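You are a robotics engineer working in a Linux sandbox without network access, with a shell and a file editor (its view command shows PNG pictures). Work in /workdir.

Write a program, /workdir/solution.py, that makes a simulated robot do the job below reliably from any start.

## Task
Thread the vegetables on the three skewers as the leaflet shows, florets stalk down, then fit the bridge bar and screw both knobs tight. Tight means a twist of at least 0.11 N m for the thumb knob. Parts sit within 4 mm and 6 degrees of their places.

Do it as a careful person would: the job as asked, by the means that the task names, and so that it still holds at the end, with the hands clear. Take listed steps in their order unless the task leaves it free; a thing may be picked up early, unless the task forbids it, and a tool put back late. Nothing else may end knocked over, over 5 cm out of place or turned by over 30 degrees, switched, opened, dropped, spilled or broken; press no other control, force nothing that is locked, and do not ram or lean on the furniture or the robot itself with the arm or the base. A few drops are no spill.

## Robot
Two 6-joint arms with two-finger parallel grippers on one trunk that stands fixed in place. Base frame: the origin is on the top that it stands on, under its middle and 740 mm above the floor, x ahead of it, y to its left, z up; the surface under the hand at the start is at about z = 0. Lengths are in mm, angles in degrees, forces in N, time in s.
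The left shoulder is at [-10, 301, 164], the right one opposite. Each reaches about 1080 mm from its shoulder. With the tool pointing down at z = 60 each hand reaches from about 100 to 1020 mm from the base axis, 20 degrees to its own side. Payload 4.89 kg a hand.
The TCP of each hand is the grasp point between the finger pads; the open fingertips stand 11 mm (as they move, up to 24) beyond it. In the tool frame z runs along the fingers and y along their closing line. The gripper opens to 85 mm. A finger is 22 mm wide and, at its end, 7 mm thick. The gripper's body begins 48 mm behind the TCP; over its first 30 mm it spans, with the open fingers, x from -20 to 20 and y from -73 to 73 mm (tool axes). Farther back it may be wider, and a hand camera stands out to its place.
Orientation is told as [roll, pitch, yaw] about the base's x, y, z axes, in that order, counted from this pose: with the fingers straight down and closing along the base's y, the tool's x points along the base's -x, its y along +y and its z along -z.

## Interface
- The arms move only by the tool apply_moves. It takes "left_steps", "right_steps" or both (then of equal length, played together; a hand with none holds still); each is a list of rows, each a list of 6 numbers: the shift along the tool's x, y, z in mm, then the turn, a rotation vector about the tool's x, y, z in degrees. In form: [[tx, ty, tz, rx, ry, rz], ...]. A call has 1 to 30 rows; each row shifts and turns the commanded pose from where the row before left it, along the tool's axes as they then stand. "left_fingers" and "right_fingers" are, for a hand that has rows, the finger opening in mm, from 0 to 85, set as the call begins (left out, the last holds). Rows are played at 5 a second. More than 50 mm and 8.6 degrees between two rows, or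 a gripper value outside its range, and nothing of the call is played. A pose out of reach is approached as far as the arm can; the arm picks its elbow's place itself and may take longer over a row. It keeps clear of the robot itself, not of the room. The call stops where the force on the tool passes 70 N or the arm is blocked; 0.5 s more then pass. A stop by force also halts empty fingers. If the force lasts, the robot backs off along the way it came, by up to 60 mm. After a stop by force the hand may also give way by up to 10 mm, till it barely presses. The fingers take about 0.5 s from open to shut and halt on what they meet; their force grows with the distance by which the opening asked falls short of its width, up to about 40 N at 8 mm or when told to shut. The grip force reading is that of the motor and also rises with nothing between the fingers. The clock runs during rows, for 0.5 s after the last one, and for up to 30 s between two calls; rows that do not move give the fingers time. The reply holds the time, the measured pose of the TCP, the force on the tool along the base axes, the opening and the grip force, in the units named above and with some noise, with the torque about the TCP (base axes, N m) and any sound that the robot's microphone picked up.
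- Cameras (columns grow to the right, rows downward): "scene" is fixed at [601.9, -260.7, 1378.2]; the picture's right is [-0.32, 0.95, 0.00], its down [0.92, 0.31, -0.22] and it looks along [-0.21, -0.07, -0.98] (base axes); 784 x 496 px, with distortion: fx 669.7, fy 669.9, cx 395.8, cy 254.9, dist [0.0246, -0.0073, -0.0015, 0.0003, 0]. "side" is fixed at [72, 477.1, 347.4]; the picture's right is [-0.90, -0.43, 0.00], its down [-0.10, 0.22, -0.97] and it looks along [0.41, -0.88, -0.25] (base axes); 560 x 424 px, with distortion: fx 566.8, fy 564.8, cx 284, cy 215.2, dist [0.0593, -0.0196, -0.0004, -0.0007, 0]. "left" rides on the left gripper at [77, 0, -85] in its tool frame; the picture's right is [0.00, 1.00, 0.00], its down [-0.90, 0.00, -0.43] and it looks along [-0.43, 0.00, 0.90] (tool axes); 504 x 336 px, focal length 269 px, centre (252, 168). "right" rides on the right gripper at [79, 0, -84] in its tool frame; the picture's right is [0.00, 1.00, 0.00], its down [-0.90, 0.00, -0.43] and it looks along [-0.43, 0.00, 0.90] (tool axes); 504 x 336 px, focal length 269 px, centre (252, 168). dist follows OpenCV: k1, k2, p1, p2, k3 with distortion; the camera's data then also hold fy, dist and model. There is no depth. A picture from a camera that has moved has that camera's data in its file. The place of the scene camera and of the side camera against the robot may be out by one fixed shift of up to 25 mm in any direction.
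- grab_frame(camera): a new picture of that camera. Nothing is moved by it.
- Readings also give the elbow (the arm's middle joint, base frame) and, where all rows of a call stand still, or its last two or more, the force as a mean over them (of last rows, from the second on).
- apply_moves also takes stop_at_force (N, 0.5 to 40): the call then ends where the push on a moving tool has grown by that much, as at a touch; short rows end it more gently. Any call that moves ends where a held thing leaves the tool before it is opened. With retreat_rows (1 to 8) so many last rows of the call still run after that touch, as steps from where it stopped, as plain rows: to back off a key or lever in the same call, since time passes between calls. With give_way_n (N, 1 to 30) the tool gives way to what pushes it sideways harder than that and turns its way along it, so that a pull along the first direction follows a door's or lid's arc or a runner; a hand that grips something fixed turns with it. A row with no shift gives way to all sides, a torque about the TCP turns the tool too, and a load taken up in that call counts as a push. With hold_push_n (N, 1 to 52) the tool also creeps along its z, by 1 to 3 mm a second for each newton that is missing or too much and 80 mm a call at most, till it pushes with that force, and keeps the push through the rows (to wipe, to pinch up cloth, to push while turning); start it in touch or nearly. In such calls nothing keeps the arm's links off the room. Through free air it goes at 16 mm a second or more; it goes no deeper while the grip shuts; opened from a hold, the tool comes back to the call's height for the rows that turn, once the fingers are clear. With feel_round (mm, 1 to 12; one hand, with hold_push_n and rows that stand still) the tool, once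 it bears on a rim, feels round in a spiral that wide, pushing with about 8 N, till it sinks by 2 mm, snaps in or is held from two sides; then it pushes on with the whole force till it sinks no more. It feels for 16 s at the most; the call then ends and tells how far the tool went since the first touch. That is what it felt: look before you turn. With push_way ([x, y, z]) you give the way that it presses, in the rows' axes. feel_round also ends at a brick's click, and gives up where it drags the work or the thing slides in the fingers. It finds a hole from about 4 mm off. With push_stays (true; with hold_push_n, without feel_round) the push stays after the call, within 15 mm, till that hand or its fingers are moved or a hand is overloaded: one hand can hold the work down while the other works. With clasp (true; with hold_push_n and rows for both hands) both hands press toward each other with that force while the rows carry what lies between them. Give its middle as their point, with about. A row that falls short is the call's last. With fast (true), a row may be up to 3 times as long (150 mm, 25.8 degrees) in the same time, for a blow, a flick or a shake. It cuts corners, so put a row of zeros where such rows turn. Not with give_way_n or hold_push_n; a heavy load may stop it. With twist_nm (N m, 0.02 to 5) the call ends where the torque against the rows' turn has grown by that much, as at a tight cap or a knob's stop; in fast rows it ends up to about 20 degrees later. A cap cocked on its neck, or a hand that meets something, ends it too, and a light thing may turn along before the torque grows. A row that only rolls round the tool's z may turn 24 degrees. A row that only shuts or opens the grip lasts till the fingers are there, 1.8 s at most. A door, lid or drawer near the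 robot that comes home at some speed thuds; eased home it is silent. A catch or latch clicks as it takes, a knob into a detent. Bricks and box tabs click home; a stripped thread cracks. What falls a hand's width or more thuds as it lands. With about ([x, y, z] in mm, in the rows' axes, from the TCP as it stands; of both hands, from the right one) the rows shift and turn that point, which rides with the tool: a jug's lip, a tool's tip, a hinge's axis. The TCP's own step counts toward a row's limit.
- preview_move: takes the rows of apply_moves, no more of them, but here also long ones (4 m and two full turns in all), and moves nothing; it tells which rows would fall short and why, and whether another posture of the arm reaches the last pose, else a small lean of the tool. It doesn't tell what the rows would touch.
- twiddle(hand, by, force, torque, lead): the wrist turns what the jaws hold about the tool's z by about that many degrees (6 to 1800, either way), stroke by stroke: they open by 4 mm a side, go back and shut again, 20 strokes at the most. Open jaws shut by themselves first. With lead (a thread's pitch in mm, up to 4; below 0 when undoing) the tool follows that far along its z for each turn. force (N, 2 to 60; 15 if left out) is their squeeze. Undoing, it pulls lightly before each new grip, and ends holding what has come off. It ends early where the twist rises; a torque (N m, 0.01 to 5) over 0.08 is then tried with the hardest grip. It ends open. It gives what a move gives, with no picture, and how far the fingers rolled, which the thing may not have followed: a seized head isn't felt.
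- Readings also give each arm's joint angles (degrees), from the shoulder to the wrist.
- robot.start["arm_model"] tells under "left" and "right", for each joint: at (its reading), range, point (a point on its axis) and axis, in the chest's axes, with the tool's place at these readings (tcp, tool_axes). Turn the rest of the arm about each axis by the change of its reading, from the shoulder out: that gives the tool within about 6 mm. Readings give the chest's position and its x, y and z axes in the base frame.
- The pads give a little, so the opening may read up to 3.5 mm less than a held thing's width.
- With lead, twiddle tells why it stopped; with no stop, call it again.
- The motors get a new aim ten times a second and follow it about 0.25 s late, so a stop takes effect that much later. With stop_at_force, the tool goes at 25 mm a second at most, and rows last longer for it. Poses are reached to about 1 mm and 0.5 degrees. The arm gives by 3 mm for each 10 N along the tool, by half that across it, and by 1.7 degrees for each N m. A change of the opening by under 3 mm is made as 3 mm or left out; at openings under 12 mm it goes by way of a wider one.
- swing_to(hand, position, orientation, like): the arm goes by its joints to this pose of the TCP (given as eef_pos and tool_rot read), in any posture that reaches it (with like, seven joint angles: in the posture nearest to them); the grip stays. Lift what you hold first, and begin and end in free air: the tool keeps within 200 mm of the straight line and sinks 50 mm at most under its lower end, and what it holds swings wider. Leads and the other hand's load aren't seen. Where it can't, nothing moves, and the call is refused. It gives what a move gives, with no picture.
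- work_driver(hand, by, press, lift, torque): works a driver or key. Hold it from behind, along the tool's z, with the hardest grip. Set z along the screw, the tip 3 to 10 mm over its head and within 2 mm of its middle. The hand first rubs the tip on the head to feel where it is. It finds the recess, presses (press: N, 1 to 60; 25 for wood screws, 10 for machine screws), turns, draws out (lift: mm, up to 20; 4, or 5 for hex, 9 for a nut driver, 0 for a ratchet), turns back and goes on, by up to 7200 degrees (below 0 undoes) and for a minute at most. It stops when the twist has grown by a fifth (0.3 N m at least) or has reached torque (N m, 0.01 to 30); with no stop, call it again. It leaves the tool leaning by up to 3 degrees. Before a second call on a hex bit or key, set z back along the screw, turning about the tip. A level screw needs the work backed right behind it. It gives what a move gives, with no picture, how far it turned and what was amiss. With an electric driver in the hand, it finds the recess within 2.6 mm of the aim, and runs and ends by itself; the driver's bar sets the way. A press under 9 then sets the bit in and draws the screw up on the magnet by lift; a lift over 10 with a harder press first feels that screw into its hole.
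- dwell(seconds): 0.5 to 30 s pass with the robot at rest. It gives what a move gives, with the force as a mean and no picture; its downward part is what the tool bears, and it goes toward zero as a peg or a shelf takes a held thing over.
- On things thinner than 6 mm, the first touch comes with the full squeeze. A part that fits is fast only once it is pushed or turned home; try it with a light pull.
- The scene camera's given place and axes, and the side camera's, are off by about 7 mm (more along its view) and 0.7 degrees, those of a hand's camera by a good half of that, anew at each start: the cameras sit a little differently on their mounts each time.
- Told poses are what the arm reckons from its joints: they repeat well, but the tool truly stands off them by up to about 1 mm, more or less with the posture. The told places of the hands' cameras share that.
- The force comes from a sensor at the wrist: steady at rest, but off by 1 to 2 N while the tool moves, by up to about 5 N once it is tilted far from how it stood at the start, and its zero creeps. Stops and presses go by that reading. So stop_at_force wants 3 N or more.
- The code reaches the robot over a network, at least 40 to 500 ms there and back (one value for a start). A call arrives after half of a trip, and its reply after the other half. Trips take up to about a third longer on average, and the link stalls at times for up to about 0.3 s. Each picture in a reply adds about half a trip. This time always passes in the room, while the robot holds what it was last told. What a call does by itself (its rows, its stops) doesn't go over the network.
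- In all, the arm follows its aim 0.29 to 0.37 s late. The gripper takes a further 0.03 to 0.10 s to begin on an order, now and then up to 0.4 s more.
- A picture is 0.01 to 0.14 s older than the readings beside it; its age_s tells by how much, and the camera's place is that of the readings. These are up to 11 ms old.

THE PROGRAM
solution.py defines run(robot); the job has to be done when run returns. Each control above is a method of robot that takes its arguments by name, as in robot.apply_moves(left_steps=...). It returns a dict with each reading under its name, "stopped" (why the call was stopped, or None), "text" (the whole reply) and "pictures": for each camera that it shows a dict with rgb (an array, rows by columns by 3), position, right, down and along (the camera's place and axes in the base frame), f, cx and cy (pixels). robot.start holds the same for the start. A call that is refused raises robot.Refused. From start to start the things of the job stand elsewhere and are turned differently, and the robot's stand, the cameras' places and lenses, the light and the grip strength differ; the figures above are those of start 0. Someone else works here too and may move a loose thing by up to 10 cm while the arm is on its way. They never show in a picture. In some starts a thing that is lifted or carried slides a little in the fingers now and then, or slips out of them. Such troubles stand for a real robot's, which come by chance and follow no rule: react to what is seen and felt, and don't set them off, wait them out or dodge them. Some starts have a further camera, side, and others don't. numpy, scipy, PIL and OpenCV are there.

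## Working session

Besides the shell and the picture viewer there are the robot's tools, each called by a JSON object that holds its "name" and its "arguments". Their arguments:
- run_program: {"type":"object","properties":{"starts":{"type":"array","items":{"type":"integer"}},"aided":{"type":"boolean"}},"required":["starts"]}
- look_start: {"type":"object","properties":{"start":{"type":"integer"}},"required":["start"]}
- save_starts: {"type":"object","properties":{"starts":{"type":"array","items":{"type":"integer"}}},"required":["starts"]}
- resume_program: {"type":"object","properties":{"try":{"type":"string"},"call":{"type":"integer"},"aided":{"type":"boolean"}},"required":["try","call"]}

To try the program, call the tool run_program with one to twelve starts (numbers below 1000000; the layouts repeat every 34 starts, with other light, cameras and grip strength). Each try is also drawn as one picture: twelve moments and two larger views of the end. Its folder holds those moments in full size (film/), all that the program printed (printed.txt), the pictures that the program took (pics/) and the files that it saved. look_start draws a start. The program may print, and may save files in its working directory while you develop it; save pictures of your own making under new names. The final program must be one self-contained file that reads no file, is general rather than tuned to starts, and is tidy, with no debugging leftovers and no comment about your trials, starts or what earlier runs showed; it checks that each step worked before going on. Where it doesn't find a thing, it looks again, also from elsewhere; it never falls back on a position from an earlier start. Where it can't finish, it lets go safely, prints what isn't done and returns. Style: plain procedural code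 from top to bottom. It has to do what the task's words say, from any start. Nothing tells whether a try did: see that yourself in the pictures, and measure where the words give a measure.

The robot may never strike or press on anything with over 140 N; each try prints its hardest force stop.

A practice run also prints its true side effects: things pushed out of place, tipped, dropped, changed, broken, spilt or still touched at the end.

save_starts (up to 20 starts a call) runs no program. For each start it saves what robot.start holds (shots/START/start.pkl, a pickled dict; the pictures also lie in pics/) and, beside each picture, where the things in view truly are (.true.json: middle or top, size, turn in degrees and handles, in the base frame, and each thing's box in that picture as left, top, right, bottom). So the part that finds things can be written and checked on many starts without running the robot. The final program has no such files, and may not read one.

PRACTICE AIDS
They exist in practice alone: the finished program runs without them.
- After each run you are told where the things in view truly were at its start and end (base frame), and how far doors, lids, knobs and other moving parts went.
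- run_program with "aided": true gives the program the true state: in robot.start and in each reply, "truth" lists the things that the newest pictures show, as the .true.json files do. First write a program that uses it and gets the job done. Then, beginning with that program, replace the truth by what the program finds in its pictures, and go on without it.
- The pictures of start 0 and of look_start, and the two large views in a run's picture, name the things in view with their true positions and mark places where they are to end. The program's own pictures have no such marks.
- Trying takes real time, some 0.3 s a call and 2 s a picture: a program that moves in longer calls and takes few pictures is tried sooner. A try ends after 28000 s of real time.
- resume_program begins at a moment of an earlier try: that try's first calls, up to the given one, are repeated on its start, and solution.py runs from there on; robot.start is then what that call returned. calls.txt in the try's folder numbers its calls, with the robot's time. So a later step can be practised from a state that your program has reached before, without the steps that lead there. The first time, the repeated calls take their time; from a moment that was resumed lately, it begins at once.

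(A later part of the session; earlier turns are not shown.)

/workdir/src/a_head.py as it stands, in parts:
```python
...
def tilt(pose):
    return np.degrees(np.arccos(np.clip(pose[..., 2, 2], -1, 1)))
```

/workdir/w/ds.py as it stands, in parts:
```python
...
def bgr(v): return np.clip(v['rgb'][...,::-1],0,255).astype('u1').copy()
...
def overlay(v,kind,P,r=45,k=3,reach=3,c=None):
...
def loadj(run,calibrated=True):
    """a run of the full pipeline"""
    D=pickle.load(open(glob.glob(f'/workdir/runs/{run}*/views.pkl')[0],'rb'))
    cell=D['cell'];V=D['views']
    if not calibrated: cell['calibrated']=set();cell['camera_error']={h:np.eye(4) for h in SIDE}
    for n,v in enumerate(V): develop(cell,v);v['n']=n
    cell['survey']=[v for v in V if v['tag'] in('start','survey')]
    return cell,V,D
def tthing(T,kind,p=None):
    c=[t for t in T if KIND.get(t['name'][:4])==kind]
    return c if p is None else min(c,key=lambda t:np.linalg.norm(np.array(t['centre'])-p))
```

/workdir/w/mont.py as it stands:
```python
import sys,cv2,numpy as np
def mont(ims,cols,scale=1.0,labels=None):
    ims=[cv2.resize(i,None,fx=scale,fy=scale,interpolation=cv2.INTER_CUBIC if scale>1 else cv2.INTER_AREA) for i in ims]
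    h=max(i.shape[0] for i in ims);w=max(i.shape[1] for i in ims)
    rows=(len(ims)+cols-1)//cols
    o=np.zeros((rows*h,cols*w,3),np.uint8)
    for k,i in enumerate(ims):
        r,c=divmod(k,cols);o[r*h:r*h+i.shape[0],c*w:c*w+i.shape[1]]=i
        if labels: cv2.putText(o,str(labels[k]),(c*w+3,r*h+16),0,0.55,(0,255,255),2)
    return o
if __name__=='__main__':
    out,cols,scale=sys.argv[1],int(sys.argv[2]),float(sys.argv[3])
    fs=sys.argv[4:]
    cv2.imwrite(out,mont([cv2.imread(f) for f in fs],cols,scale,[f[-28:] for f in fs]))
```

```bash
cd /workdir && cat src/i_thread.py src/j_job.py w/z_dev.py w/x_hard.py w/x_torque.py w/ds.py w/ed.py
```

```text
# ---------------------------------------------------------------- threading

KNOB_LEAD_IN = 5.5
THREAD_PITCH = 1.0
TIGHT = 0.16
PROBES = [(0.0, 0.0)] + [(radius * np.cos(angle), radius * np.sin(angle)) for radius, count in ((1.5, 6), (2.9, 12))
                         for angle in np.arange(count) * 2 * np.pi / count]


def on_skewer(cell, index, z, spin=0.0):
    """A part's pose on a skewer, with its middle at this height and turned by so much against the stand."""
    return make_pose(skewer_foot(cell["stand"], index) + z * UP, cell["stand"][:3, :3] @ turn(spin * UP))


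def seat_height(cell, kind, index):
    """The height of the part's middle when it is home."""
    return stack_top(cell, index) + HEIGHT["bar"] * (kind == "knob") + HEIGHT[kind] / 2


def plan_threading(cell, hand, kind, grip, index):
    """The ways to bring the held part down a skewer, as (its turn against the stand, its lowest height), best first."""
    askew = np.degrees(np.arccos(np.clip(-grip[2, 2], -1, 1)))
    if askew > {"knob": 4.0, "bar": 31.0}.get(kind, MOST_LEAN + 3):
        return []
    spins = np.arange(0, 360, {"bar": 180, "pepper": 90}.get(kind, 15))
    above = SKEWER_TOP + HEIGHT[kind] / 2
    palm = (np.linalg.inv(grip) @ [0, 0, PALM + 5, 1])[2] / max(grip[2, 2] ** 2, 0.3)
    lowest = max(seat_height(cell, kind, index), SKEWER_TOP - palm) + np.array([0, 12, 25]) * (kind != "knob")
    heights = np.r_[np.minimum(lowest, above), above, above + 35]
    tools = np.array([[on_skewer(cell, index, z, spin) for z in heights] for spin in spins]) @ np.linalg.inv(grip)
    room = feasible(dict(cell, bar_on=False), hand, tools, WIDTH[kind] + 10, spare=index)
    plans = [(3 * abs(np.sin(np.radians(spin))) + 2 * level + 0.2 * max(8 - left[level:].min(), 0)
              + abs(solve_joints(cell, hand, tool[3])[0][0, 5]) / 120, spin, heights[level])
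             for spin, left, tool in zip(spins, room, tools) for level in range(3) if left[level:].min() > -1]
    return [plan[1:] for plan in sorted(plans)]


def sight_skewer(cell, index, spin):
    """From above the skewer, measures the stand and the held part in one view. Returns whether that worked."""
    hold = cell["hold"]
    hand, kind = hold["hand"], hold["kind"]
    for _ in range(3):
        before, load = cell["stand"], load_balls(kind, hold["grip"])
        tool = on_skewer(cell, index, SKEWER_TOP + HEIGHT[kind] / 2 + 30, spin) @ np.linalg.inv(hold["grip"])
        if not (holds(cell) and travel(cell, hand, shifted(tool, tool[:3, 0] * [20, 20, 0]), load=load) and holds(cell)):
            return False
        view = look(cell, hand)
        measure_hold(cell, view)
        blot_out(view["free"], view, corners_of(kind, view["tool"] @ hold["grip"]))
        if not measure_stand(cell, [view]):
            view = look_at(cell, hand, before[:3, 3], 380, slant=10, fingers=None, load=load)
            if view is None or not measure_stand(cell, [view]):
                return False
            return travel(cell, hand, on_skewer(cell, index, SKEWER_TOP + HEIGHT[kind] / 2 + 30, spin) @ np.linalg.inv(hold["grip"]), load=load)
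        if distance(before, cell["stand"]) < 15 and abs(heading(before) - heading(cell["stand"])) < 10:
            return True
    return False


def enter(cell, index, spin, lowest, probes):
    """Feels for the skewer's tip round its measured place and guides the held part down. Returns whether it is on."""
    hold = cell["hold"]
    hand, kind = hold["hand"], hold["kind"]
    touching, deepest = on_skewer(cell, index, np.array([[SKEWER_TOP + HEIGHT[kind] / 2], [lowest]]), spin) @ np.linalg.inv(hold["grip"])
    ways = unit(touching[:3, :2].T * [1, 1, 0])
    if move_straight(cell, hand, shifted(touching, 14 * UP), 12, stop_at_force=8):
        return False
    for probe in probes:
        aim = shifted(touching, np.array(probe) @ ways)
        stopped = move_straight(cell, hand, shifted(aim, 4 * UP), 6, stop_at_force=5)
        if not stopped and distance(pose_of(cell, hand), aim) > 0.35:
            stopped = move_straight(cell, hand, shifted(aim, 3 * UP), 6, stop_at_force=5)
        if not stopped:
            move_straight(cell, hand, shifted(aim, -9 * UP), 1.5, stop_at_force=4)
        tool = pose_of(cell, hand)
        if holds(cell) and kind != "knob" and touching[2, 3] - tool[2, 3] > 4.5:
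            move_straight(cell, hand, shifted(tool, (deepest[2, 3] - tool[2, 3]) * UP), 4, stop_at_force=8, give_way_n=3)
        depth = touching[2, 3] - pose_of(cell, hand)[2, 3]
        if not holds(cell) or depth > (KNOB_LEAD_IN - 1 if kind == "knob" else 11):
            return holds(cell)
        lift(cell, hand, (max(depth, 0) + 4) * UP)
        if depth < -1:
            hold["grip"] = np.linalg.inv(tool) @ shifted(tool @ hold["grip"], depth * UP)
            return False
    return False


def let_go(cell, hand):
    """Opens the fingers a little and draws them up, clear of the skewers."""
    set_fingers(cell, hand, opening_of(cell, hand) + 10)
    lift(cell, hand, (SKEWER_TOP + 62 - pose_of(cell, hand)[2, 3]) * UP, 15)


def turn_knob(cell, hand):
    """Screws the knob between the fingers down. Returns whether the twist rose to that of a tight knob."""
    for _ in range(5):
        try:
            cell["reading"] = cell["robot"].twiddle(hand=hand, by=720, lead=THREAD_PITCH, torque=TIGHT)
        except cell["robot"].Refused:
            return False
        if cell["reading"]["stopped"]:
            return "torque asked" in cell["reading"]["stopped"]
    return False


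def try_knob(cell, index):
    """Takes hold of a knob on its skewer and tightens it as need be. Returns whether it is tight."""
    grip, z = plain_grip("knob"), seat_height(cell, "knob", index)
    for hand in (cell["hand"], OTHER[cell["hand"]]):
        for spin, _ in plan_threading(as_if_parked(cell, OTHER[hand]), hand, "knob", grip, index)[:9:3]:
            above = on_skewer(cell, index, z + 50, spin) @ np.linalg.inv(grip)
            if use_hand(cell, hand) and travel(cell, hand, above, 45) and measure_stand(cell, [look(cell, hand)]):
                tool = on_skewer(cell, index, z + 0.5, spin) @ np.linalg.inv(grip)
                blocked = move_straight(cell, hand, shifted(tool, 30 * UP)) or move_straight(cell, hand, tool, 4, stop_at_force=5)
                tight = not blocked and turn_knob(cell, hand)
                let_go(cell, hand)
                if tight:
                    return True
    return False


def is_on_skewer(cell, kind, index, view):
    """Whether the view shows a part of this kind at its place on the skewer, by its colour and its edges."""
    pose, scores = fit_shape(kind, on_skewer(cell, index, seat_height(cell, kind, index)), [view], [0.7, 0.7, 3, 1, 1, 10], (8, 5, 3, 3))
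    radius = {"corn": 18.0, "bar": 8.0, "knob": 8.0}.get(kind, 12.0)
    pixels = project(view, carry(pose, rings((radius, min(HEIGHT[kind] / 2, 11)))))
    colour = sample(view["maps"]["metal" if kind == "bar" else kind] * view["free"], pixels).mean()
    return colour + scores.get("face", scores.get("body", 0)) > 0.8


def thread(cell, index):
    """Puts the held part on a skewer and lets go of it there. Returns whether it did."""
    hand, kind = cell["hold"]["hand"], cell["hold"]["kind"]
    for probes in (PROBES[:7], PROBES[:7], PROBES):
        for spin, _ in plan_threading(cell, hand, kind, cell["hold"]["grip"], index)[:9:3]:
            if sight_skewer(cell, index, spin):
                break
        else:
            return False
        heights = [z for other, z in plan_threading(cell, hand, kind, cell["hold"]["grip"], index) if other == spin]
        if heights and enter(cell, index, spin, heights[0], probes):
            if kind == "knob":
                turn_knob(cell, hand)
            let_go(cell, hand)
            return True
        if not holds(cell):
            return False
        lift(cell, hand, 20 * UP)
    return False


# ---------------------------------------------------------------- the job

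def next_part(cell, kind, searches):
    """The likeliest and nearest loose part of this kind that has not been tried too often."""
    parts = [part for part in cell["parts"] if part["kind"] == kind and len(part["hands failed"]) <= searches + 3 * part.get("sure", 0)]
    return min(parts, default=None, key=lambda part: 200 * len(part["hands failed"]) - 400 * part["score"] + distance(part["pose"], cell["stand"]))


def fetch(cell, part, index):
    """Gets the part into the hand that suits it best. Returns whether it did."""
    for _ in range(2):
        hand = choose_hand(cell, part, index)
        views = examine(cell, hand, part) if use_hand(cell, hand) else None
        part["sure"] = views is not None
        if views is None or tilt(part["pose"]) < 5 and part["kind"] != "pepper" or choose_hand(cell, part, index) == hand:
            break
    if views and take(cell, hand, part, index, views):
        return True
    part["hands failed"].append(hand)
    look_round(cell, part["kind"], part["pose"][:3, 3])
    return False


def shows_threaded(cell, kind, index):
    """Looks, if need be also from elsewhere, whether a part of this kind sits on the skewer."""
    hand, top = cell["hand"], skewer_foot(cell["stand"], index) + stack_top(cell, index) * UP
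    views = [look(cell, hand)]
    if not is_on_skewer(cell, kind, index, views[0]):
        views.append(look_at(cell, hand, top, 240, views, slant=18))
        if views[1] is None or not measure_stand(cell, views[1:]):
            return False
    return is_on_skewer(cell, kind, index, views[-1])


def fit_part(cell, kind, index):
    """Gets one part of this kind onto the skewer. Returns whether it is there."""
    searches = 0
    for _ in range(25):
        part = next_part(cell, kind, searches)
        if part is None:
            searches += 1
            if searches > 3:
                return False
            survey(cell, searches)
        elif fetch(cell, part, index):
            hand = cell["hand"]
            threaded = holds(cell) and thread(cell, index)
            if holds(cell):
                put_down(cell)
            if holds(cell):
                return False
            place, cell["hold"] = pose_of(cell, hand)[:3, 3], None
            over_skewer = np.linalg.norm(place[:2] - skewer_foot(cell["stand"], index)[:2]) < 45
            if (threaded or over_skewer) and shows_threaded(cell, kind, index):
                return True
            look_round(cell, kind, place)
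    return False


def do_job(cell):
    """Goes through the leaflet's steps, and stops at the first that fails."""
    if not any(survey(cell, again) for again in range(3)):
        return
    for layer in LAYERS:
        for index, kind in enumerate(layer):
            if not fit_part(cell, kind, index):
                return
            cell["stacks"][index].append(kind)
    cell["bar_on"] = fit_part(cell, "bar", 1)
    if cell["bar_on"]:
        fitted = [index for index in (0, 2) if fit_part(cell, "knob", index)]
        cell["tight"] = [index for index in fitted if try_knob(cell, index)]


def stand_back(cell):
    """Sets down what a hand may still hold, and takes the hand away."""
    hand = cell["hand"]
    if holds(cell):
        tool = pose_of(cell, hand)
        move_straight(cell, hand, shifted(tool, -tool[2, 3] * UP), 5, stop_at_force=4)
        let_go(cell, hand)
    if hand:
        park(cell, hand)


def run(robot):
    cell = begin(robot)
    do_job(cell)
    stand_back(cell)
    undone = [f"{kind} in layer {number + 1} of the {SKEWERS[index]} skewer" for number, layer in enumerate(LAYERS)
              for index, kind in enumerate(layer) if len(cell["stacks"][index]) <= number]
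    undone += ["bridge bar"] * (not cell["bar_on"]) + [f"{SKEWERS[index]} knob" for index in (0, 2) if index not in cell["tight"]]
    print("Not done: " + ", ".join(undone) if undone else "Done: all threaded, the bar is on and both knobs are tight.")


# ======== DEV LOGGING (not part of the final program)
import pickle,time,functools
np.set_printoptions(precision=1,suppress=True,linewidth=200)
T0=time.time();LOG=dict(views=[],truth=None,notes=[]);STACK=[];CELL=[None];TRUTH=[None]
KIND={'corn':'corn','pepp':'pepper','cour':'courgette','core':'floret','thum':'knob','brid':'bar','roas':'stand'}
def _near(kind,p):
    c=[t for t in TRUTH[0] or [] if KIND.get(t['name'][:4])==kind]
    if not c: return ''
    t=min(c,key=lambda t:np.linalg.norm(np.array(t['centre'])-p));e=np.array(p)-t['centre']
    return ' err %s true tilt %s yaw %s'%(e,t['tilt'],t['yaw'])
def _say(*a): print('%4d %4d'%(CELL[0]['reading']['t'],time.time()-T0),' '*len(STACK),*a,flush=True)
def look(cell,hand):
    r=cell['robot'].grab_frame(camera=hand);TRUTH[0]=r.get('truth')
    v=make_view(cell,hand,r['pictures'][hand])
    LOG['views'].append(dict({a:b for a,b in v.items() if a in('hand','raw','told','f','middle','tool','opening','arms')},tag='/'.join(STACK),all=r.get('truth'),t=cell['reading']['t'],
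        stacks=[list(s) for s in cell['stacks']],stand=cell['stand'],hold=dict(cell['hold']) if cell['hold'] else None,job=LOG.get('job')))
    v['n']=len(LOG['views'])-1
    return v
def _wrap(name,after=None,before=None):
    f=globals()[name]
    def g(*a,**k):
        if before: before(*a,**k)
        STACK.append(name)
        try: r=f(*a,**k)
        finally: STACK.pop()
        if after:
            s=after(r,*a,**k)
            if s: _say(name,s)
        return r
    globals()[name]=g
def _p(P): return '%s tilt %.1f yaw %.1f'%(P[:3,3],tilt(P),heading(P))
def _g(G): return '%s askew %.1f'%(G[:3,3],np.degrees(np.arctan2(-G[0,2],-G[2,2])))
def _rd(cell,h): r=cell['reading'];return 'w %s %sN F %s'%(r[h+'_gripper_width'],r[h+'_grip_force'],r[h+'_wrist_force'])
_wrap('survey',lambda r,cell,*a:'%s wall %s leaflets %s parts %s'%(r,cell['side_wall'],np.array(cell['leaflets']).round().tolist(),{k:sum(p['kind']==k for p in cell['parts']) for k in HEIGHT}))
_wrap('learn_camera',lambda r,cell,h:'%s %s %s %s'%(h,r,cell['camera_error'][h][:3,3],turn_between(np.eye(3),cell['camera_error'][h][:3,:3]).round(2).tolist()))
_wrap('measure_stand',lambda r,cell,v:('%s'%_p(cell['stand'])+_near('stand',cell['stand'][:3,3]+62*UP) if r else 'FAILED')+' v%s'%v[-1].get('n'))
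_wrap('measure_part',lambda r,kind,rough,v:'%s %s score %.2f v%s'%(kind,_p(r[0]),r[1],[x.get('n') for x in v])+_near(kind,r[0][:3,3]))
_wrap('fit_part',lambda r,cell,kind,i:'' if r else 'FAILED',lambda cell,kind,i:(LOG.update(job=(kind,i)),_say('=== %s on %d'%(kind,i))))
_wrap('take',lambda r,cell,h,part,i,v:'%s %s %s'%(h,'ok '+_g(cell['hold']['grip']) if r else 'FAILED %s'%_p(part['pose']),_rd(cell,h)))
_wrap('examine',lambda r,cell,h,part:'' if r else 'NOT THERE %s'%part['pose'][:3,3])
_wrap('drag',lambda r,cell,h,part:'%s to %s'%(h,part['pose'][:3,3]))
_wrap('measure_hold',lambda r,cell,v:('SLID ' if np.linalg.norm(cell['hold']['grip'][:3,3]-LOG['g0'][:3,3])>2 or abs(cell['hold']['grip'][0,2]-LOG['g0'][0,2])>.06 else '')+_g(cell['hold']['grip'])+_near(cell['hold']['kind'],(v['tool']@cell['hold']['grip'])[:3,3]),lambda cell,v:LOG.update(g0=cell['hold']['grip']))
_wrap('enter',lambda r,cell,i,spin,lo,pr:'%s spin %s %s'%(r,spin,' '.join(LOG.pop('pecks',[]))))
_wrap('is_on_skewer',lambda r,cell,kind,i,v:'%s v%s'%(r,v.get('n'))+_near(kind,on_skewer(cell,i,seat_height(cell,kind,i))[:3,3]))
_wrap('put_down',lambda r,cell:'%s'%pose_of(cell,cell['hand'])[:3,3])
_wrap('look_round',lambda r,cell,kind,p:'%s'%[(q['pose'][:2,3].round().tolist(),round(float(q['score']),2),len(q['hands failed'])) for q in cell['parts'] if q['kind']==kind])
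_wrap('sight_skewer',lambda r,*a:'' if r else 'FAILED');_wrap('turn_knob',lambda r,*a:'%s'%r);_wrap('try_knob',lambda r,*a:'%s'%r);_wrap('shows_threaded')
_play=play
def play(cell,hand,rows,fingers=None,**o):
    if STACK and STACK[-1]=='enter': d0=((pose_of(cell,hand)@cell['hold']['grip'])[:3,3]-skewer_foot(cell['stand'],LOG['job'][1]))@cell['stand'][:3,:3]
    r=_play(cell,hand,rows,fingers,**o)
    if STACK and STACK[-1]=='enter' and o.get('stop_at_force')==4:
        P=pose_of(cell,hand)@cell['hold']['grip'];i=LOG['job'][1];d=(P[:3,3]-skewer_foot(cell['stand'],i))@cell['stand'][:3,:3]
        LOG.setdefault('pecks',[]).append('(%.1f,%.1f>%.1f,%.1f F%s)%.1f'%(*d0[:2],d[0],d[1],(force_on(cell,hand)@cell['stand'][:3,:3]),SKEWER_TOP+HEIGHT[cell['hold']['kind']]/2-d[2]))
    elif STACK and STACK[-1]=='enter' and 'give_way_n' in o: _say('down to',(pose_of(cell,hand)@cell['hold']['grip'])[:3,3],_rd(cell,hand),(r or '')[:60])
    elif r: _say('STOP',STACK[-1:],pose_of(cell,hand)[:3,3],_rd(cell,hand),r[:140])
    x=[(a,b) for a,b in cell['reading'].items() if not a.startswith(('left','right','chest','stopped')) and a not in('text','truth','pictures','t')]
    if x: _say('EXTRA',STACK[-1:],x)
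    return r
_begin=begin
def begin(robot):
    cell=CELL[0]=_begin(robot);LOG['truth']=robot.start.get('truth')
    for v in cell['survey']: LOG['views'].append(dict({a:b for a,b in v.items() if a in('hand','raw','told','f','middle','tool','opening','arms')},tag='start'))
    for name in('twiddle',):
        def f(_f=getattr(robot,name),**k):
            r=_f(**k);h=k['hand'];_say('twiddle',k['by'],r[h+'_eef_pos'],r[h+'_tool_rot'],r[h+'_gripper_width'],r[h+'_torque'],r['stopped'],[(a,b) for a,b in r.items() if not a.startswith(('left','right','chest','stopped')) and a not in('text','truth','pictures','t')]);return r
        try: setattr(robot,name,f)
        except Exception as e: print(e)
    return cell
_run=run
def run(robot):
    t0=time.time()
    try: _run(robot)
    finally:
        c=CELL[0];LOG['cell']={k:c[k] for k in c if k not in('robot','survey','chart')};LOG['cell']['reading']={k:v for k,v in c['reading'].items() if k not in('pictures',)}
        pickle.dump(LOG,open('views.pkl','wb'));print('real %d s cpu %d s'%(time.time()-t0,time.process_time()))
        print('\n'*40)


def do_job(cell):
    if not survey(cell,0): return
    T=[t for t in LOG['truth'] if KIND.get(t['name'][:4]) in('corn','pepper','courgette','floret')]
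    seen={}
    for v in LOG['views']:
        for t in v.get('all') or []:
            if KIND.get(t['name'][:4]) in('corn','pepper','courgette','floret'): seen[tuple(t['centre'])]=t
    for t in T: seen[tuple(t['centre'])]=t
    hard=[t for t in seen.values() if t['tilt']>5 or t['centre'][0]>530 and t['centre'][1]<cell['stand'][1,3]-150]
    print([(t['name'],t['centre'],t['tilt']) for t in hard])
    global next_part
    for i,t in enumerate(hard[:3]):
        kind=KIND[t['name'][:4]];target=np.array(t['centre'],float)
        others=[p for p in cell['parts'] if p['kind']==kind and np.linalg.norm(p['pose'][:2,3]-target[:2])>30]
        print('candidates',[(p['pose'][:2,3],round(p['score'],2)) for p in cell['parts'] if p['kind']==kind])
        def next_part(cell,kind,searches):
            ps=[p for p in cell['parts'] if p['kind']==kind and len(p['hands failed'])<4 and all(distance(p['pose'],o['pose'])>25 for o in others)]
            if not ps: raise SystemExit('lost')
            return max(ps,key=lambda p:p['score'])
        try:
            if fit_part(cell,kind,i): cell['stacks'][i].append(kind)
        except SystemExit as e: print(e)


_stand_back=stand_back
def stand_back(cell):
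    if len(cell['tight'])==2:
        hand=cell['hand'];index=2;grip=plain_grip('knob');z=seat_height(cell,'knob',index)
        spin=plan_threading(cell,hand,'knob',grip,index)[0][0]
        tool=on_skewer(cell,index,z+.5,spin)@np.linalg.inv(grip)
        set_fingers(cell,hand,45);move_straight(cell,hand,shifted(tool,30*UP));move_straight(cell,hand,tool,4,stop_at_force=5)
        play(cell,hand,[STILL]*5,18)
        for sign,n in((1,10),(-1,12)):
          o=[]
          for k in range(n):
            play(cell,hand,[[0,0,0,0,0,2*sign]]+[STILL]*2);r=cell['reading'];o.append((r[hand+'_tool_rot'][2],r[hand+'_torque'][2]))
            if abs(o[-1][1])>.4: break
          print('TORQUE',o);look(cell,hand);print([(t['name'][:5],t['centre'],t['yaw']) for t in TRUTH[0] or [] if t['name'][:4] in('thum','roas')])
        let_go(cell,hand)
    _stand_back(cell)
import sys,pickle,glob,os
sys.path.insert(0,'/workdir/w')
from mont import mont
for f in sorted(glob.glob('/workdir/src/[a-y]_*.py')): exec(compile(open(f).read(),f,'exec'))
def load(run):
    D=pickle.load(open(glob.glob(f'/workdir/runs/{run}*/views.pkl')[0],'rb'))
    V=D['views']
    cell=dict(shoulder={'left':np.array([60.,420,164]),'right':np.array([60.,-420,164])},stacks=[[],[],[]],bar_on=False,stand=None,calibrated=set(),camera_error={h:np.eye(4) for h in SIDE})
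    cell['gains']={h:colour_gains([v['raw'] for v in V if v['hand']==h and v['tag'] in('start','survey')]) for h in SIDE}
    for v in V: develop(cell,v)
    return cell,V,D['truth']
def bgr(v): return np.clip(v['rgb'][...,::-1],0,255).astype('u1').copy()
def crop(v,c,r=45,k=2,im=None):
    u=project(v,np.array(c,float))
    return cv2.resize(cv2.getRectSubPix(bgr(v) if im is None else im,(2*r,2*r),(float(u[0]-.5),float(u[1]-.5))),None,fx=k,fy=k,interpolation=cv2.INTER_CUBIC)
def loadc(run):
    f=f'/workdir/w/cal_{run}.pkl'
    cell,V,T=load(run)
    if not os.path.exists(f):
        for h in SIDE:
            vs=[v for v in V if v['hand']==h]
            if len(vs)>3: calibrate(cell,h,vs)
        pickle.dump(cell['camera_error'],open(f,'wb'))
    cell['camera_error']=pickle.load(open(f,'rb'));cell['calibrated']=set(SIDE)
    for v in V: develop(cell,v)
    return cell,V,T
def ortho(v,pose,xr,yr,z=0,k=4):
    X,Y=np.meshgrid(np.arange(xr[0],xr[1],1/k)+.5/k,np.arange(yr[0],yr[1],1/k)+.5/k)
    P=carry(pose,np.stack([X,Y,0*X+z],-1).reshape(-1,3)).reshape(X.shape+(3,))
    u=project(v,P).astype('f4')-.5
    return cv2.remap(bgr(v),u[...,0],u[...,1],cv2.INTER_CUBIC)
def grid(im,xr,yr,k,xs=(),ys=(),c=(0,255,255)):
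    o=im.copy()
    for x in xs: o[::3,int((x-xr[0])*k)]=c
    for y in ys: o[int((y-yr[0])*k),::3]=c
    return o
def tpose(t): return make_pose(t['centre'],turn([0,0,t['yaw']]))
np.set_printoptions(precision=2,suppress=True,linewidth=160)
COL={'wood':(40,80,120),'white':(230,230,230),'tray':(255,80,0),'corn':(0,160,255),'flesh':(0,255,0),'peel':(0,110,0),'pepper':(0,0,255),'floret':(255,0,255),'knob':(160,160,0)}
def cmap(M):
    o=sum(M[k][...,None]*np.array(c) for k,c in COL.items());return np.clip(o,0,255).astype('u1')
KIND={'corn':'corn','pepp':'pepper','cour':'courgette','core':'floret','thum':'knob','brid':'bar','roas':'stand'}
def overlay(v,kind,P,r=45,k=3,reach=3,c=None):
    c=P[:3,3] if c is None else c
    u=project(v,np.array(c,float));im=crop(v,c,r,k)
    for pts,out,mat,role in contours(kind,P,v):
        px=project(v,pts);off,pl=nearest_edges(v,px,out,mat,role,reach)
        for p,e,w in zip(px,px+out*off[:,None],pl):
            q=((p-u+r)*k).astype(int);cv2.circle(im,tuple(q.tolist()),1,(0,255,255),-1)
            q=((e-u+r)*k).astype(int)
            if w>.3: cv2.circle(im,tuple(q.tolist()),1,(255,0,0),-1)
    return im
def fs(s): return ' '.join('%s%.2f'%(k[0],s[k]) for k in sorted(s))
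def loadj(run,calibrated=True):
    """a run of the full pipeline"""
    D=pickle.load(open(glob.glob(f'/workdir/runs/{run}*/views.pkl')[0],'rb'))
    cell=D['cell'];V=D['views']
    if not calibrated: cell['calibrated']=set();cell['camera_error']={h:np.eye(4) for h in SIDE}
    for n,v in enumerate(V): develop(cell,v);v['n']=n
    cell['survey']=[v for v in V if v['tag'] in('start','survey')]
    return cell,V,D
def tthing(T,kind,p=None):
    c=[t for t in T if KIND.get(t['name'][:4])==kind]
    return c if p is None else min(c,key=lambda t:np.linalg.norm(np.array(t['centre'])-p))
s=path=None
def edit(p):
    global s,path
    save();path='/workdir/'+p;s=open(path).read()
def save():
    if path: open(path,'w').write(s)
def sub(a,b,new):
    global s
    i=s.index(a);j=s.index(b,i) if b else len(s)
    s=s[:i]+new+s[j:]
def rep(a,b):
    global s
    assert a in s,a
    s=s.replace(a,b)
import atexit;atexit.register(save)
```

```bash
cd /workdir && grep -v EXTRA runs/015_start30/printed.txt | grep -v '^$' | cut -c1-330
```

```text
  65   45    measure_stand [ 372.  -227.5   -0. ] tilt 0.0 yaw -89.4 err [ 0.  -1.5  0. ] true tilt 0 yaw -89.0 v17
  65   45   learn_camera left True [ 2.2 -1.5 -6.8] [0.04, 0.07, 0.22]
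  65   46  survey True wall -639.0 leaflets [[534.0, -456.0, -30.0], [579.0, 264.0, 522.0]] parts {'corn': 3, 'courgette': 3, 'pepper': 4, 'floret': 6, 'knob': 8, 'bar': 8}
[('pepper square', [550.0, -582.0, 6.0], 0), ('cored floret', [371.0, -365.0, 17.0], 56), ('pepper square', [603.0, -509.0, 6.0], 0)]
candidates [(array([ 593., -510.]), np.float32(0.97)), (array([ 542., -579.]), np.float32(0.94)), (array([ 200., -273.]), np.float32(0.93)), (array([359., 183.]), np.float32(0.88))]
  65   46  === pepper on 0
  91   66    measure_stand [ 372.  -226.6   -0. ] tilt 0.0 yaw -89.8 err [ 0.  -0.6  0. ] true tilt 0 yaw -89.0 v23
  91   66   learn_camera right True [-3.2  1.7 -0.3] [0.1, -0.33, -0.3]
 106   75    measure_part pepper [ 550.4 -581.8    6. ] tilt 0.0 yaw 36.0 score 0.69 v[24, 25] err [0.4 0.2 0. ] true tilt 0 yaw 126.0
 126   92   take right ok [-3.7 -0.  22.9] askew -30.0 w 34.8 8.2N F [0.1, 1.5, -0.7]
 131   98    measure_hold [-4.1  1.  22.7] askew -30.0 err [0.8 1.7 2. ] true tilt 1 yaw 0.0
 131   98    measure_stand [ 372.1 -227.2    0. ] tilt 0.0 yaw -90.3 err [ 0.1 -1.2  0. ] true tilt 0 yaw -89.0 v27
 155  121    down to [ 371.8 -159.1   44.3] w 34.8 8.2N F [-0.7, -2.1, 1.3] 
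 155  121   enter True spin 0 (-0.6,-0.1>0.1,0.2 F[ 1.7 -1.   0.9])1.0 (0.2,-1.7>-0.5,-1.6 F[ 0.7 -1.  -0.2])2.1 (-1.7,-0.9>-2.1,-0.3 F[ 2.5 -1.7  1.6])8.9
 159  124    is_on_skewer True v28 err [ 0.4 -1.2  0. ] true tilt 0 yaw 0.0
 159  124    is_on_skewer True v28 err [ 0.4 -1.2  0. ] true tilt 0 yaw 0.0
candidates [(array([ 137., -498.]), np.float32(0.87)), (array([ 476., -351.]), np.float32(0.77)), (array([ 368., -363.]), np.float32(0.66)), (array([ 494., -165.]), np.float32(0.41)), (array([374., 117.]), np.float32(0.33)), (array([230., 105.]), np.float32(0.27))]
 159  124  === floret on 1
 167  132    measure_part floret [ 372.2 -363.8   15.5] tilt 52.2 yaw -176.0 score 0.77 v[29, 30] err [ 1.2  1.2 -1.5] true tilt 56 yaw -65.0
 183  144   take right ok [ 1.9 -0.  13.7] askew 52.1 w 38.9 10.5N F [-0.4, -0.5, 0.3]
 189  152    measure_hold SLID [-2.8  0.5 19.3] askew 40.7 err [ 8.5 -1.6 -1.5] true tilt 3 yaw -180.0
 189  152    measure_stand [ 375.5 -227.9    0. ] tilt 0.0 yaw -89.1 err [ 3.5 -1.9  0. ] true tilt 0 yaw -89.0 v32
 232  192   enter False spin 180 (-0.2,-0.1>-0.2,-0.1 F[-2.8  1.5  0.1])2.8 (-0.6,-1.3>-0.6,-1.5 F[-2.4  1.7  0. ])3.1 (-1.8,0.1>-1.4,0.1 F[-2.5  1.1  0.5])2.8 (-0.6,1.2>-0.7,1.3 F[-2.5  1.6 -0.1])3.1 (0.3,1.6>0.2,1.7 F[-2.3  1.4  0.4])3.6 (1.8,0.4>1.9,0.7 F[-2.5  1.7  0.5])3.4 (0.6,-1.3>0.7,-1.0 F[-2.1  1.7  0.5])3.1
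 235  195    measure_hold [-3.1  0.4 19.6] askew 40.8 err [ 9.4 -1.5 -3.2] true tilt 13 yaw -178.0
 235  195    measure_stand [ 372.9 -227.2    0. ] tilt 0.0 yaw -89.0 err [ 0.9 -1.2  0. ] true tilt 0 yaw -89.0 v33
 247  207    down to [ 371.1 -226.6  133.4] w 38.9 10.8N F [1.3, 2.4, -0.3] stopped in row 3 (right hand): the force on the tool changed
 255  214    down to [ 372.2 -225.4  132.6] w 38.9 11.1N F [1.2, 2.5, -0.5] stopped in row 3 (right hand): the force on the tool changed
 262  221    down to [ 373.9 -226.3  134.3] w 38.9 11.1N F [1.4, 2.0, -0.7] stopped in row 3 (right hand): the force on the tool changed
 270  228    down to [ 374.3 -227.5  130.6] w 38.9 10.6N F [1.7, 2.0, -0.5] stopped in row 3 (right hand): the force on the tool changed
 278  235    down to [ 373.9 -228.   126.9] w 38.9 11.2N F [1.4, 2.0, -0.2] stopped in row 3 (right hand): the force on the tool changed
 278  235   enter True spin 180 (0.2,-0.3>0.0,0.1 F[-3.   1.4  0.4])4.4 (-0.7,-1.3>-0.5,-1.6 F[-2.2  1.7 -0.2])6.0 (-1.7,-1.2>-1.7,-1.1 F[-2.7  1.5  0.3])6.6 (-0.7,1.5>-0.8,1.0 F[-2.2  1.3  0. ])5.8 (-0.1,1.8>0.6,1.4 F[-2.3  1.5  0.4])8.8 (2.1,0.5>1.0,0.6 F[-2.1  1.7  0.1])8.4
 282  238    is_on_skewer False v34 err [27.9  1.8  4. ] true tilt 173 yaw -13.0
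 286  241    measure_stand [ 373.1 -226.7   -0. ] tilt 0.0 yaw -89.5 err [ 1.1 -0.7  0. ] true tilt 0 yaw -89.0 v35
 286  241    is_on_skewer False v35 err [28.1  2.3  4. ] true tilt 173 yaw -13.0
 293  245    measure_stand [ 372.1 -225.6   -0. ] tilt 0.0 yaw -89.4 err [0.1 0.4 0. ] true tilt 0 yaw -89.0 v37
 293  246   look_round [([137.0, -498.0], 0.87, 0), ([476.0, -351.0], 0.77, 0), ([374.0, 117.0], 0.33, 0), ([230.0, 105.0], 0.27, 0), ([344.0, -228.0], 0.34, 0)]
 302  254    measure_part floret [ 345.2 -228.4   27.6] tilt 174.1 yaw -3.9 score 0.68 v[38, 39] err [ 0.2  0.6 -0.4] true tilt 173 yaw -13.0
 318  266   take right ok [ 1.8 -0.  11. ] askew -163.2 w 38.3 7.9N F [1.0, 0.7, -0.2]
 334  282   put_down [439.9 114.6  92.8]
 340  286    measure_stand FAILED v42
 340  286   look_round [([137.0, -498.0], 0.87, 0), ([476.0, -351.0], 0.77, 0), ([374.0, 117.0], 0.33, 0), ([230.0, 105.0], 0.27, 0), ([434.0, 105.0], 0.58, 0), ([494.0, -165.0], 0.32, 0)]
 350  295    measure_part floret [435.5 106.5  16.2] tilt 54.0 yaw 97.6 score 0.81 v[43, 44] err [ 0.5 -0.5 -0.8] true tilt 56 yaw 55.0
 365  310   take right ok [-3.8  0.  14.8] askew 23.9 w 38.9 10.5N F [-1.0, -1.1, 0.0]
 368  314    measure_hold SLID [-8.   0.6 22.3] askew 25.3 err [ 8.5  2.  -5. ] true tilt 3 yaw 26.0
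 368  314    measure_stand [ 369.4 -227.     0. ] tilt 0.0 yaw -90.4 err [-0.6  0.   0. ] true tilt 0 yaw -89.0 v46
 376  321    down to [ 369.7 -226.7  132.5] w 38.9 10.3N F [0.4, 1.7, 0.1] stopped in row 3 (right hand): the force on the tool changed
 384  328    down to [ 368.  -226.5  130. ] w 38.9 10.7N F [0.5, 1.1, -0.2] stopped in row 3 (right hand): the force on the tool changed
 392  335    down to [ 369.1 -225.8  126.6] w 38.9 11.1N F [1.0, 1.4, 0.4] stopped in row 3 (right hand): the force on the tool changed
 392  335   enter True spin 165 (-0.0,0.1>-0.3,0.0 F[-1.3  0.4  1. ])7.0 (-0.2,-2.0>-0.4,-1.5 F[-1.3  0.8  1.2])9.1 (-1.7,-1.2>-1.1,-0.9 F[-1.4  1.2  0.1])9.5
 395  338    is_on_skewer False v47 err [-24.6  39.    7. ] true tilt 56 yaw -104.0
 400  341    measure_stand [ 369.4 -226.6   -0. ] tilt 0.0 yaw -89.5 err [-0.6  0.4  0. ] true tilt 0 yaw -89.0 v48
 400  341    is_on_skewer False v48 err [-24.6  39.4   7. ] true tilt 56 yaw -104.0
 407  345    measure_stand [ 369.6 -227.    -0. ] tilt 0.0 yaw -89.6 err [-0.4 -0.   0. ] true tilt 0 yaw -89.0 v50
 407  345   look_round [([137.0, -498.0], 0.87, 0), ([476.0, -351.0], 0.77, 0), ([374.0, 117.0], 0.33, 0), ([230.0, 105.0], 0.27, 0), ([395.0, -264.0], 0.7, 0), ([461.0, -189.0], 0.43, 0), ([467.0, -243.0], 0.39, 0)]
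 415  353    measure_part floret [ 395.4 -265.7   23.4] tilt 62.9 yaw 18.1 score 0.68 v[51, 52] err [ 1.4  0.3 -1.6] true tilt 56 yaw -104.0
 426  362    STOP ['take'] [ 404.3 -268.5   41.9] w 53.9 0.1N F [-0.5, -1.9, 1.3] stopped in row 5 (right hand): the force on the tool changed by as much as was asked; the commanded pose now lies on the row's line, as far 
 434  372   take right ok [-2.  -0.  24.1] askew 49.0 w 38.0 7.7N F [-0.5, -1.9, 0.7]
 439  378    measure_hold [-2.   0.5 24.1] askew 49.0 err [-1.6  3.1 -0.1] true tilt 8 yaw -27.0
 439  378    measure_stand [ 368.7 -229.1    0. ] tilt 0.0 yaw -89.6 err [ 1.7 -2.1  0. ] true tilt 0 yaw -90.0 v54
 480  419   enter False spin 195 (0.3,-0.5>0.2,-0.0 F[-2.9  1.6 -0.2])1.3 (-1.5,-1.5>-0.9,-1.3 F[-3.2  1.9 -0.1])1.8 (-1.1,-0.0>-1.8,-0.5 F[-3.   2.  -0.2])1.8 (-0.8,1.2>-0.7,1.1 F[-3.1  2.  -0.2])1.8 (-0.0,1.0>0.7,1.3 F[-2.6  1.7 -0.2])1.8 (1.4,-0.3>2.3,-0.3 F[-3.4  1.7 -0.4])2.2 (0.6,-1.7>1.1,-1.7 F[-2.9  1.6 -0.6])2.6
 483  423    measure_hold [-2.4  1.3 24.5] askew 49.0 err [-0.2  3.  -1.7] true tilt 3 yaw -26.0
 483  423    measure_stand [ 369.  -229.3    0. ] tilt 0.0 yaw -89.3 err [ 2.  -2.3  0. ] true tilt 0 yaw -90.0 v55
 508  450    down to [ 368.6 -226.5   31.6] w 37.7 7.4N F [2.1, 2.6, -0.6] 
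 508  450   enter True spin 195 (-0.3,0.1>-0.1,0.2 F[-3.2  2.  -0.7])3.2 (-1.1,-1.4>-0.5,-1.4 F[-3.1  2.  -0.4])3.4 (-1.8,0.3>-1.9,-0.7 F[-3.1  1.6 -0.5])5.7
 513  454    is_on_skewer True v56 err [ 3.  -1.3  0. ] true tilt 0 yaw -24.0
 513  454    is_on_skewer True v56 err [ 3.  -1.3  0. ] true tilt 0 yaw -24.0
candidates [(array([ 593., -510.]), np.float32(0.97)), (array([ 200., -273.]), np.float32(0.93)), (array([359., 183.]), np.float32(0.88))]
 513  454  === pepper on 2
 533  468    measure_part pepper [ 603.6 -509.1    6. ] tilt 0.0 yaw 88.5 score 0.84 v[57, 58] err [ 0.6 -0.1 -0. ] true tilt 0 yaw 89.0
 550  483     STOP ['drag'] [ 589.6 -508.6   31.8] w 0.0 18.5N F [2.6, 3.5, 1.2] stopped in row 15 (right hand): the force on the tool changed by as much as was asked; the commanded pose now lies on the row's line, as far
 555  488    drag right to [ 581.1 -548.1    6. ]
 555  488   take right FAILED [ 581.1 -548.1    6. ] tilt 0.0 yaw 88.5 w 0.0 18.2N F [2.3, 3.4, -0.9]
 563  493    measure_stand FAILED v60
 563  493   look_round [([581.0, -548.0], 0.97, 1), ([200.0, -273.0], 0.93, 0), ([359.0, 183.0], 0.88, 0)]
 574  503    measure_part pepper [ 582.8 -544.1    6. ] tilt 0.0 yaw -90.7 score 0.80 v[61, 62] err [ 0.8  0.9 -0. ] true tilt 0 yaw 90.0
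 598  522   take right FAILED [ 583.  -544.1    6. ] tilt 0.0 yaw -90.7 w 58.3 0.0N F [0.0, 1.6, -0.5]
 610  529    measure_stand FAILED v65
 610  529   look_round [([583.0, -544.0], 0.97, 2), ([200.0, -273.0], 0.93, 0), ([359.0, 183.0], 0.88, 0)]
 627  551    measure_part pepper [ 583.1 -545.7    6. ] tilt 0.0 yaw 5.1 score 0.90 v[66, 67] err [ 0.1  0.3 -0. ] true tilt 0 yaw 96.0
 643  564     STOP ['drag'] [ 575.6 -540.6   34.4] w 0.0 24.1N F [1.9, 3.0, 0.6] stopped in row 14 (right hand): the force on the tool changed by as much as was asked; the commanded pose now lies on the row's line, as far
 650  572    drag right to [ 513.8 -505.7    6. ]
 650  572   take right FAILED [ 513.8 -505.7    6. ] tilt 0.0 yaw 5.1 w 0.0 24.5N F [2.2, 2.3, -0.4]
 659  578    measure_stand [ 367.8 -226.1   -0. ] tilt 0.0 yaw -90.0 err [0.8 0.9 0. ] true tilt 0 yaw -90.0 v69
 659  578   look_round [([514.0, -506.0], 0.97, 3), ([200.0, -273.0], 0.93, 0), ([359.0, 183.0], 0.88, 0)]
 671  588    measure_part pepper [ 519.1 -507.5    6. ] tilt 0.0 yaw 95.0 score 0.74 v[70, 71] err [ 0.1  0.5 -0. ] true tilt 0 yaw 95.0
 689  602   take right ok [ 3.8  0.  22.3] askew 30.3 w 34.8 7.1N F [1.2, 1.2, -0.4]
 693  606    measure_hold SLID [ 0.5  0.5 30. ] askew 29.6 err [-0.2  5.6 -5.2] true tilt 0 yaw -180.0
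 693  606    measure_stand [ 368.2 -227.7   -0. ] tilt 0.0 yaw -91.0 err [ 1.2 -0.7  0. ] true tilt 0 yaw -90.0 v73
 706  619    down to [ 367.5 -294.4   38.9] w 34.8 6.8N F [1.1, -1.6, 1.2] 
 706  619   enter True spin 270 (-0.5,-0.7>0.5,0.2 F[1.5 1.  1.2])5.1
 710  623    is_on_skewer True v74 err [ -0.9   8.3 -12. ] true tilt 90 yaw 180.0
 710  623    is_on_skewer True v74 err [ -0.9   8.3 -12. ] true tilt 90 yaw 180.0
Not done: pepper in layer 2 of the left skewer, floret in layer 2 of the middle skewer, courgette in layer 2 of the right skewer, courgette in layer 3 of the left skewer, corn in layer 3 of the middle skewer, floret in layer 3 of the right skewer, floret in layer 4 of the left skewer, pepper in layer 4 of the middle skewer, corn
real 625 s cpu 79 s
```

```bash
cd /workdir && ls runs/015_start30 runs/015_start30/film; grep -v EXTRA runs/014_start12/printed.txt | grep -v '^$' | cut -c1-200 | head -70
```

```text
runs/015_start30:
calls.txt
film
film.png
pics
printed.txt
solution.py
views.pkl

runs/015_start30/film:
00_0s.png
01_24s.png
02_65s.png
03_92s.png
04_132s.png
05_165s.png
06_228s.png
07_287s.png
08_396s.png
09_491s.png
10_649s.png
11_715s.png
  55    measure_stand [ 367.8 -139.    -0. ] tilt 0.0 yaw -90.5 err [-0.2  1.   0. ] true tilt 0 yaw -90.0 v15
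  55   learn_camera left True [ 2.9 -6.2  6.7] [-0.09, -0.75, 0.4]
  55  survey True wall -537.0 leaflets [[528.0, -351.0, 72.0], [575.0, 366.0, 522.0]] parts {'corn': 3, 'courgette': 4, 'pepper': 4, 'floret': 3, 'knob': 8, 'bar': 8}
  55  === corn on 0
  67     measure_part corn [399.4  48.4  19. ] tilt 0.0 yaw 10.1 score 0.86 v[16, 17] err [-0.6  0.4 -0. ] true tilt 0 yaw -64.0
  88   take left FAILED [399.6  48.4  19. ] tilt 0.0 yaw -0.2 w 57.2 0.1N F [0.1, -0.5, -0.4]
  97    measure_stand [ 366.8 -139.    -0. ] tilt 0.0 yaw -90.5 err [-1.2  1.   0. ] true tilt 0 yaw -90.0 v20
  97   look_round [([128.0, -21.0], 0.6, 0), ([203.0, -51.0], 0.54, 0), ([458.0, 111.0], 0.66, 0)]
 107     measure_part corn [202.5 -54.7  11. ] tilt 0.0 yaw -5.2 score 0.88 v[21, 22] err [-0.5  1.3 -0. ] true tilt 0 yaw -121.0
 118    note_hold [ 1.1 -0.  13.3] askew -0.2 score 0.68 seen [ 1.3  0.  12.7] askew -1.4 v24
 120   take left ok w 41.6 15.4N F [0.1, -0.1, -0.4]
 126    check_hold same err [-1.3  1.1 -0.9] true tilt 1 yaw 13.0
 126    measure_stand [ 367.4 -138.5    0. ] tilt 0.0 yaw -89.5 err [-0.6  1.5  0. ] true tilt 0 yaw -90.0 v25
 133   enter True spin 0 (-0.0,-0.6)9.7
 137    down to [366.2 -72.1  67.9] w 41.6 15.6N F [-0.1, -0.4, -0.4] 
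 142   height_on_skewer 29.0 (seat 27.0) v26 err [-0.1  1.5  0. ] true tilt 0 yaw 20.0
 142  === courgette on 1
 152     measure_part courgette [261.7  51.2  18. ] tilt 0.0 yaw 1.8 score 0.78 v[27, 28] err [-0.3  1.2  0. ] true tilt 0 yaw 11.0
 163    note_hold [ 1.3  0.1 14.8] askew 0.1 score 0.83 seen [ 0.6  0.1 15.5] askew -1.6 v30
 165   take left ok w 37.6 14.0N F [-0.3, 0.1, -0.7]
 170    check_hold same err [-0.4  1.1  0. ] true tilt 0 yaw -102.0
 170    measure_stand [ 366.9 -140.3    0. ] tilt 0.0 yaw -89.7 err [-1.1 -0.3  0. ] true tilt 0 yaw -90.0 v31
 179   enter True spin 0 (-0.0,0.5)8.1
 183    down to [ 367.5 -141.    65.2] w 37.2 12.7N F [0.0, -0.4, -0.2] 
 188   height_on_skewer 24.9 (seat 26.0) v32 err [-1.1 -0.3  0. ] true tilt 0 yaw -91.0
 188  === pepper on 2
 197     measure_part pepper [ 232.2 -130.9    6. ] tilt 0.0 yaw 13.0 score 0.77 v[33, 34] err [-0.8  1.1  0. ] true tilt 0 yaw 102.0
 208    note_hold [ 0.7  0.  20. ] askew -0.2 score 0.68 seen [-3.3 -0.1 22.4] askew 7.1 v36
 211   take left ok w 34.8 9.5N F [-0.7, -0.2, -0.2]
 215    check_hold same err [-0.8  1.7 -0.2] true tilt 0 yaw 180.0
 215    measure_stand [ 367.4 -136.5   -0. ] tilt 0.0 yaw -90.0 err [-0.6  3.5  0. ] true tilt 0 yaw -90.0 v37
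 222   enter True spin 0 (0.7,0.3)7.5
 226    down to [ 367.7 -203.8   61.9] w 34.5 10.1N F [-0.3, -0.4, 0.2] 
 231   height_on_skewer 26.8 (seat 22.0) v38 err [-0.7  3.5  0. ] true tilt 0 yaw 179.0
 231  === pepper on 0
 239     measure_part pepper [ 371.7 -327.    14. ] tilt 0.0 yaw 67.1 score 0.81 v[39, 40] err [-0.3  1.  -0. ] true tilt 0 yaw 157.0
 250    note_hold [ 1.9 -0.1 20.3] askew -0.4 score 0.83 seen [ 0.9 -0.1 21.5] askew -5.2 v42
 253   take left ok w 34.8 8.5N F [-0.6, -0.3, -0.4]
 258    check_hold SLID [-1.  -0.3 24.8] askew -6.9 err [-1.  -0.7 -5. ] true tilt 0 yaw -90.0
 258    measure_stand [ 367.1 -140.1   -0. ] tilt 0.0 yaw -89.6 err [-0.9 -0.1  0. ] true tilt 0 yaw -90.0 v43
 266   enter True spin 0 (0.1,0.2)8.2
 271    down to [367.1 -74.2  54.7] w 34.8 8.5N F [-0.4, 0.2, -0.1] 
 276   height_on_skewer 41.3 (seat 44.0) v44 err [-1.3 -1.1  0. ] true tilt 0 yaw -89.0
 276  === floret on 1
 286     measure_part floret [ 282.4 -355.7   24. ] tilt 0.0 yaw -5.8 score 0.69 v[45, 46] err [-0.6  1.3  0. ] true tilt 0 yaw -57.0
 297    note_hold [ 1.2 -0.1 19.2] askew 0.0 score 0.48 seen [-0.2 -0.1 20.7] askew -2.2 v48
 299   take left ok w 37.2 9.9N F [-0.3, -0.2, -0.8]
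 304    check_hold same err [-1.1  1.  -0.6] true tilt 0 yaw -164.0
 304    measure_stand [ 367.  -140.3    0. ] tilt 0.0 yaw -89.8 err [-1.  -0.3  0. ] true tilt 0 yaw -90.0 v49
 313   enter True spin 0 (-0.3,-0.0)8.9
 318    down to [ 367.  -140.2   63.4] w 37.2 9.8N F [0.4, -0.4, 0.2] 
 322   height_on_skewer 52.8 (seat 52.0) v50 err [-0.   0.7  0. ] true tilt 0 yaw -160.0
 322  === courgette on 2
 331     measure_part courgette [163.4 122.5  10. ] tilt 0.0 yaw -8.4 score 0.80 v[51, 52] err [-0.6  0.5 -0. ] true tilt 0 yaw -33.0
 342    note_hold [ 0.5  0.1 15.2] askew -0.1 score 0.86 seen [-0.4 -0.  16.1] askew -2.4 v54
 344   take left ok w 37.6 11.1N F [-0.3, 0.0, -0.8]
 348    check_hold same err [-1.1  1.5 -0.5] true tilt 0 yaw -63.0
 348    measure_stand [ 367.  -136.7    0. ] tilt 0.0 yaw -89.9 err [-1.   3.3  0. ] true tilt 0 yaw -90.0 v55
 373   enter True spin 0 (0.9,0.0)6.5 (-1.2,0.5)2.0 (-0.1,1.0)2.9 (0.8,1.3)9.0
 378    down to [ 368.  -203.8   66.4] w 37.6 11.2N F [-0.2, -0.2, -0.3] 
 382   height_on_skewer 43.9 (seat 38.0) v56 err [-0.9  3.3  0. ] true tilt 0 yaw -60.0
 382  === courgette on 0
 390     measure_part courgette [381.5 228.4  10. ] tilt 0.0 yaw -8.7 score 0.80 v[57, 58] err [-0.5  0.4 -0. ] true tilt 0 yaw -124.0
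 402    note_hold [ 0.8 -0.1 15.3] askew 0.1 score 0.86 seen [-0.5 -0.2 16.6] askew -1.8 v60
 404   take left ok w 38.0 11.0N F [0.0, -0.3, -0.3]
 407    check_hold same err [-1.1  1.3  0.2] true tilt 0 yaw -152.0
 407    measure_stand [ 366.9 -140.2    0. ] tilt 0.0 yaw -89.8 err [-1.1 -0.2  0. ] true tilt 0 yaw -90.0 v61
 420   enter True spin 0 (0.0,0.5)2.6 (-1.1,-0.3)9.8
 424    down to [366.5 -73.1  65.5] w 37.6 10.8N F [-0.5, -0.6, 0.1] 
 428   height_on_skewer 60.2 (seat 60.0) v62 err [-0.3 -0.2  0. ] true tilt 0 yaw -154.0
```

```bash
cd /workdir && cat > w/t1.py <<'E'
from ds import *
cell,V,D=loadj('015_start30')
ims=[]
for n in (27,32,33,46,54,73):
    v=V[n];h=v['hold'];P=v['tool']@h['grip']
    t=tthing(v['all'],h['kind'],P[:3,3]);print(n,t)
    ims.append(overlay(v,h['kind'],P,r=90,k=2))
    print(P[:3,3],tilt(P))
cv2.imwrite('w/a.png',np.vstack([np.hstack(ims[:3]),np.hstack(ims[3:])]))
cv2.imwrite('w/b.png',np.vstack([np.hstack([bgr(V[n]) for n in r]) for r in((27,32),(46,54),(73,74))]))
E
cd w && python t1.py 2>&1 | tail -20; cd .. ; ls w/a.png
```

```text
27 {'name': 'pepper square', 'centre': [355.0, -161.0, 158.0], 'size': [36.0, 36.0, 12.0], 'yaw': 0.0, 'tilt': 1, 'foot_top_z': [152.0, 165.0]}
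[ 355.45 -160.33  160.  ] 0.32965616108253326
32 {'name': 'cored floret', 'centre': [358.0, -223.0, 171.0], 'size': [41.0, 39.0, 32.0], 'yaw': -180.0, 'tilt': 3, 'foot_top_z': [153.0, 188.0]}
[ 359.39 -222.92  169.24] 0.29460621401943565
33 {'name': 'cored floret', 'centre': [352.0, -222.0, 173.0], 'size': [41.0, 39.0, 32.0], 'yaw': -178.0, 'tilt': 13, 'foot_top_z': [151.0, 194.0]}
[ 361.08 -223.33  169.79] 0.2921084628976945
46 {'name': 'cored floret', 'centre': [351.0, -228.0, 171.0], 'size': [41.0, 39.0, 32.0], 'yaw': 26.0, 'tilt': 3, 'foot_top_z': [153.0, 188.0]}
[ 352.67 -227.28  171.18] 0.2611877970541121
54 {'name': 'cored floret', 'centre': [359.0, -224.0, 169.0], 'size': [41.0, 39.0, 32.0], 'yaw': -27.0, 'tilt': 8, 'foot_top_z': [150.0, 189.0]}
[ 357.18 -221.3   168.93] 0.09059722752905638
73 {'name': 'pepper square', 'centre': [369.0, -309.0, 160.0], 'size': [36.0, 36.0, 12.0], 'yaw': -180.0, 'tilt': 0, 'foot_top_z': [153.0, 166.0]}
[ 369.34 -310.14  159.76] 0.03194925859912111
w/a.png
```

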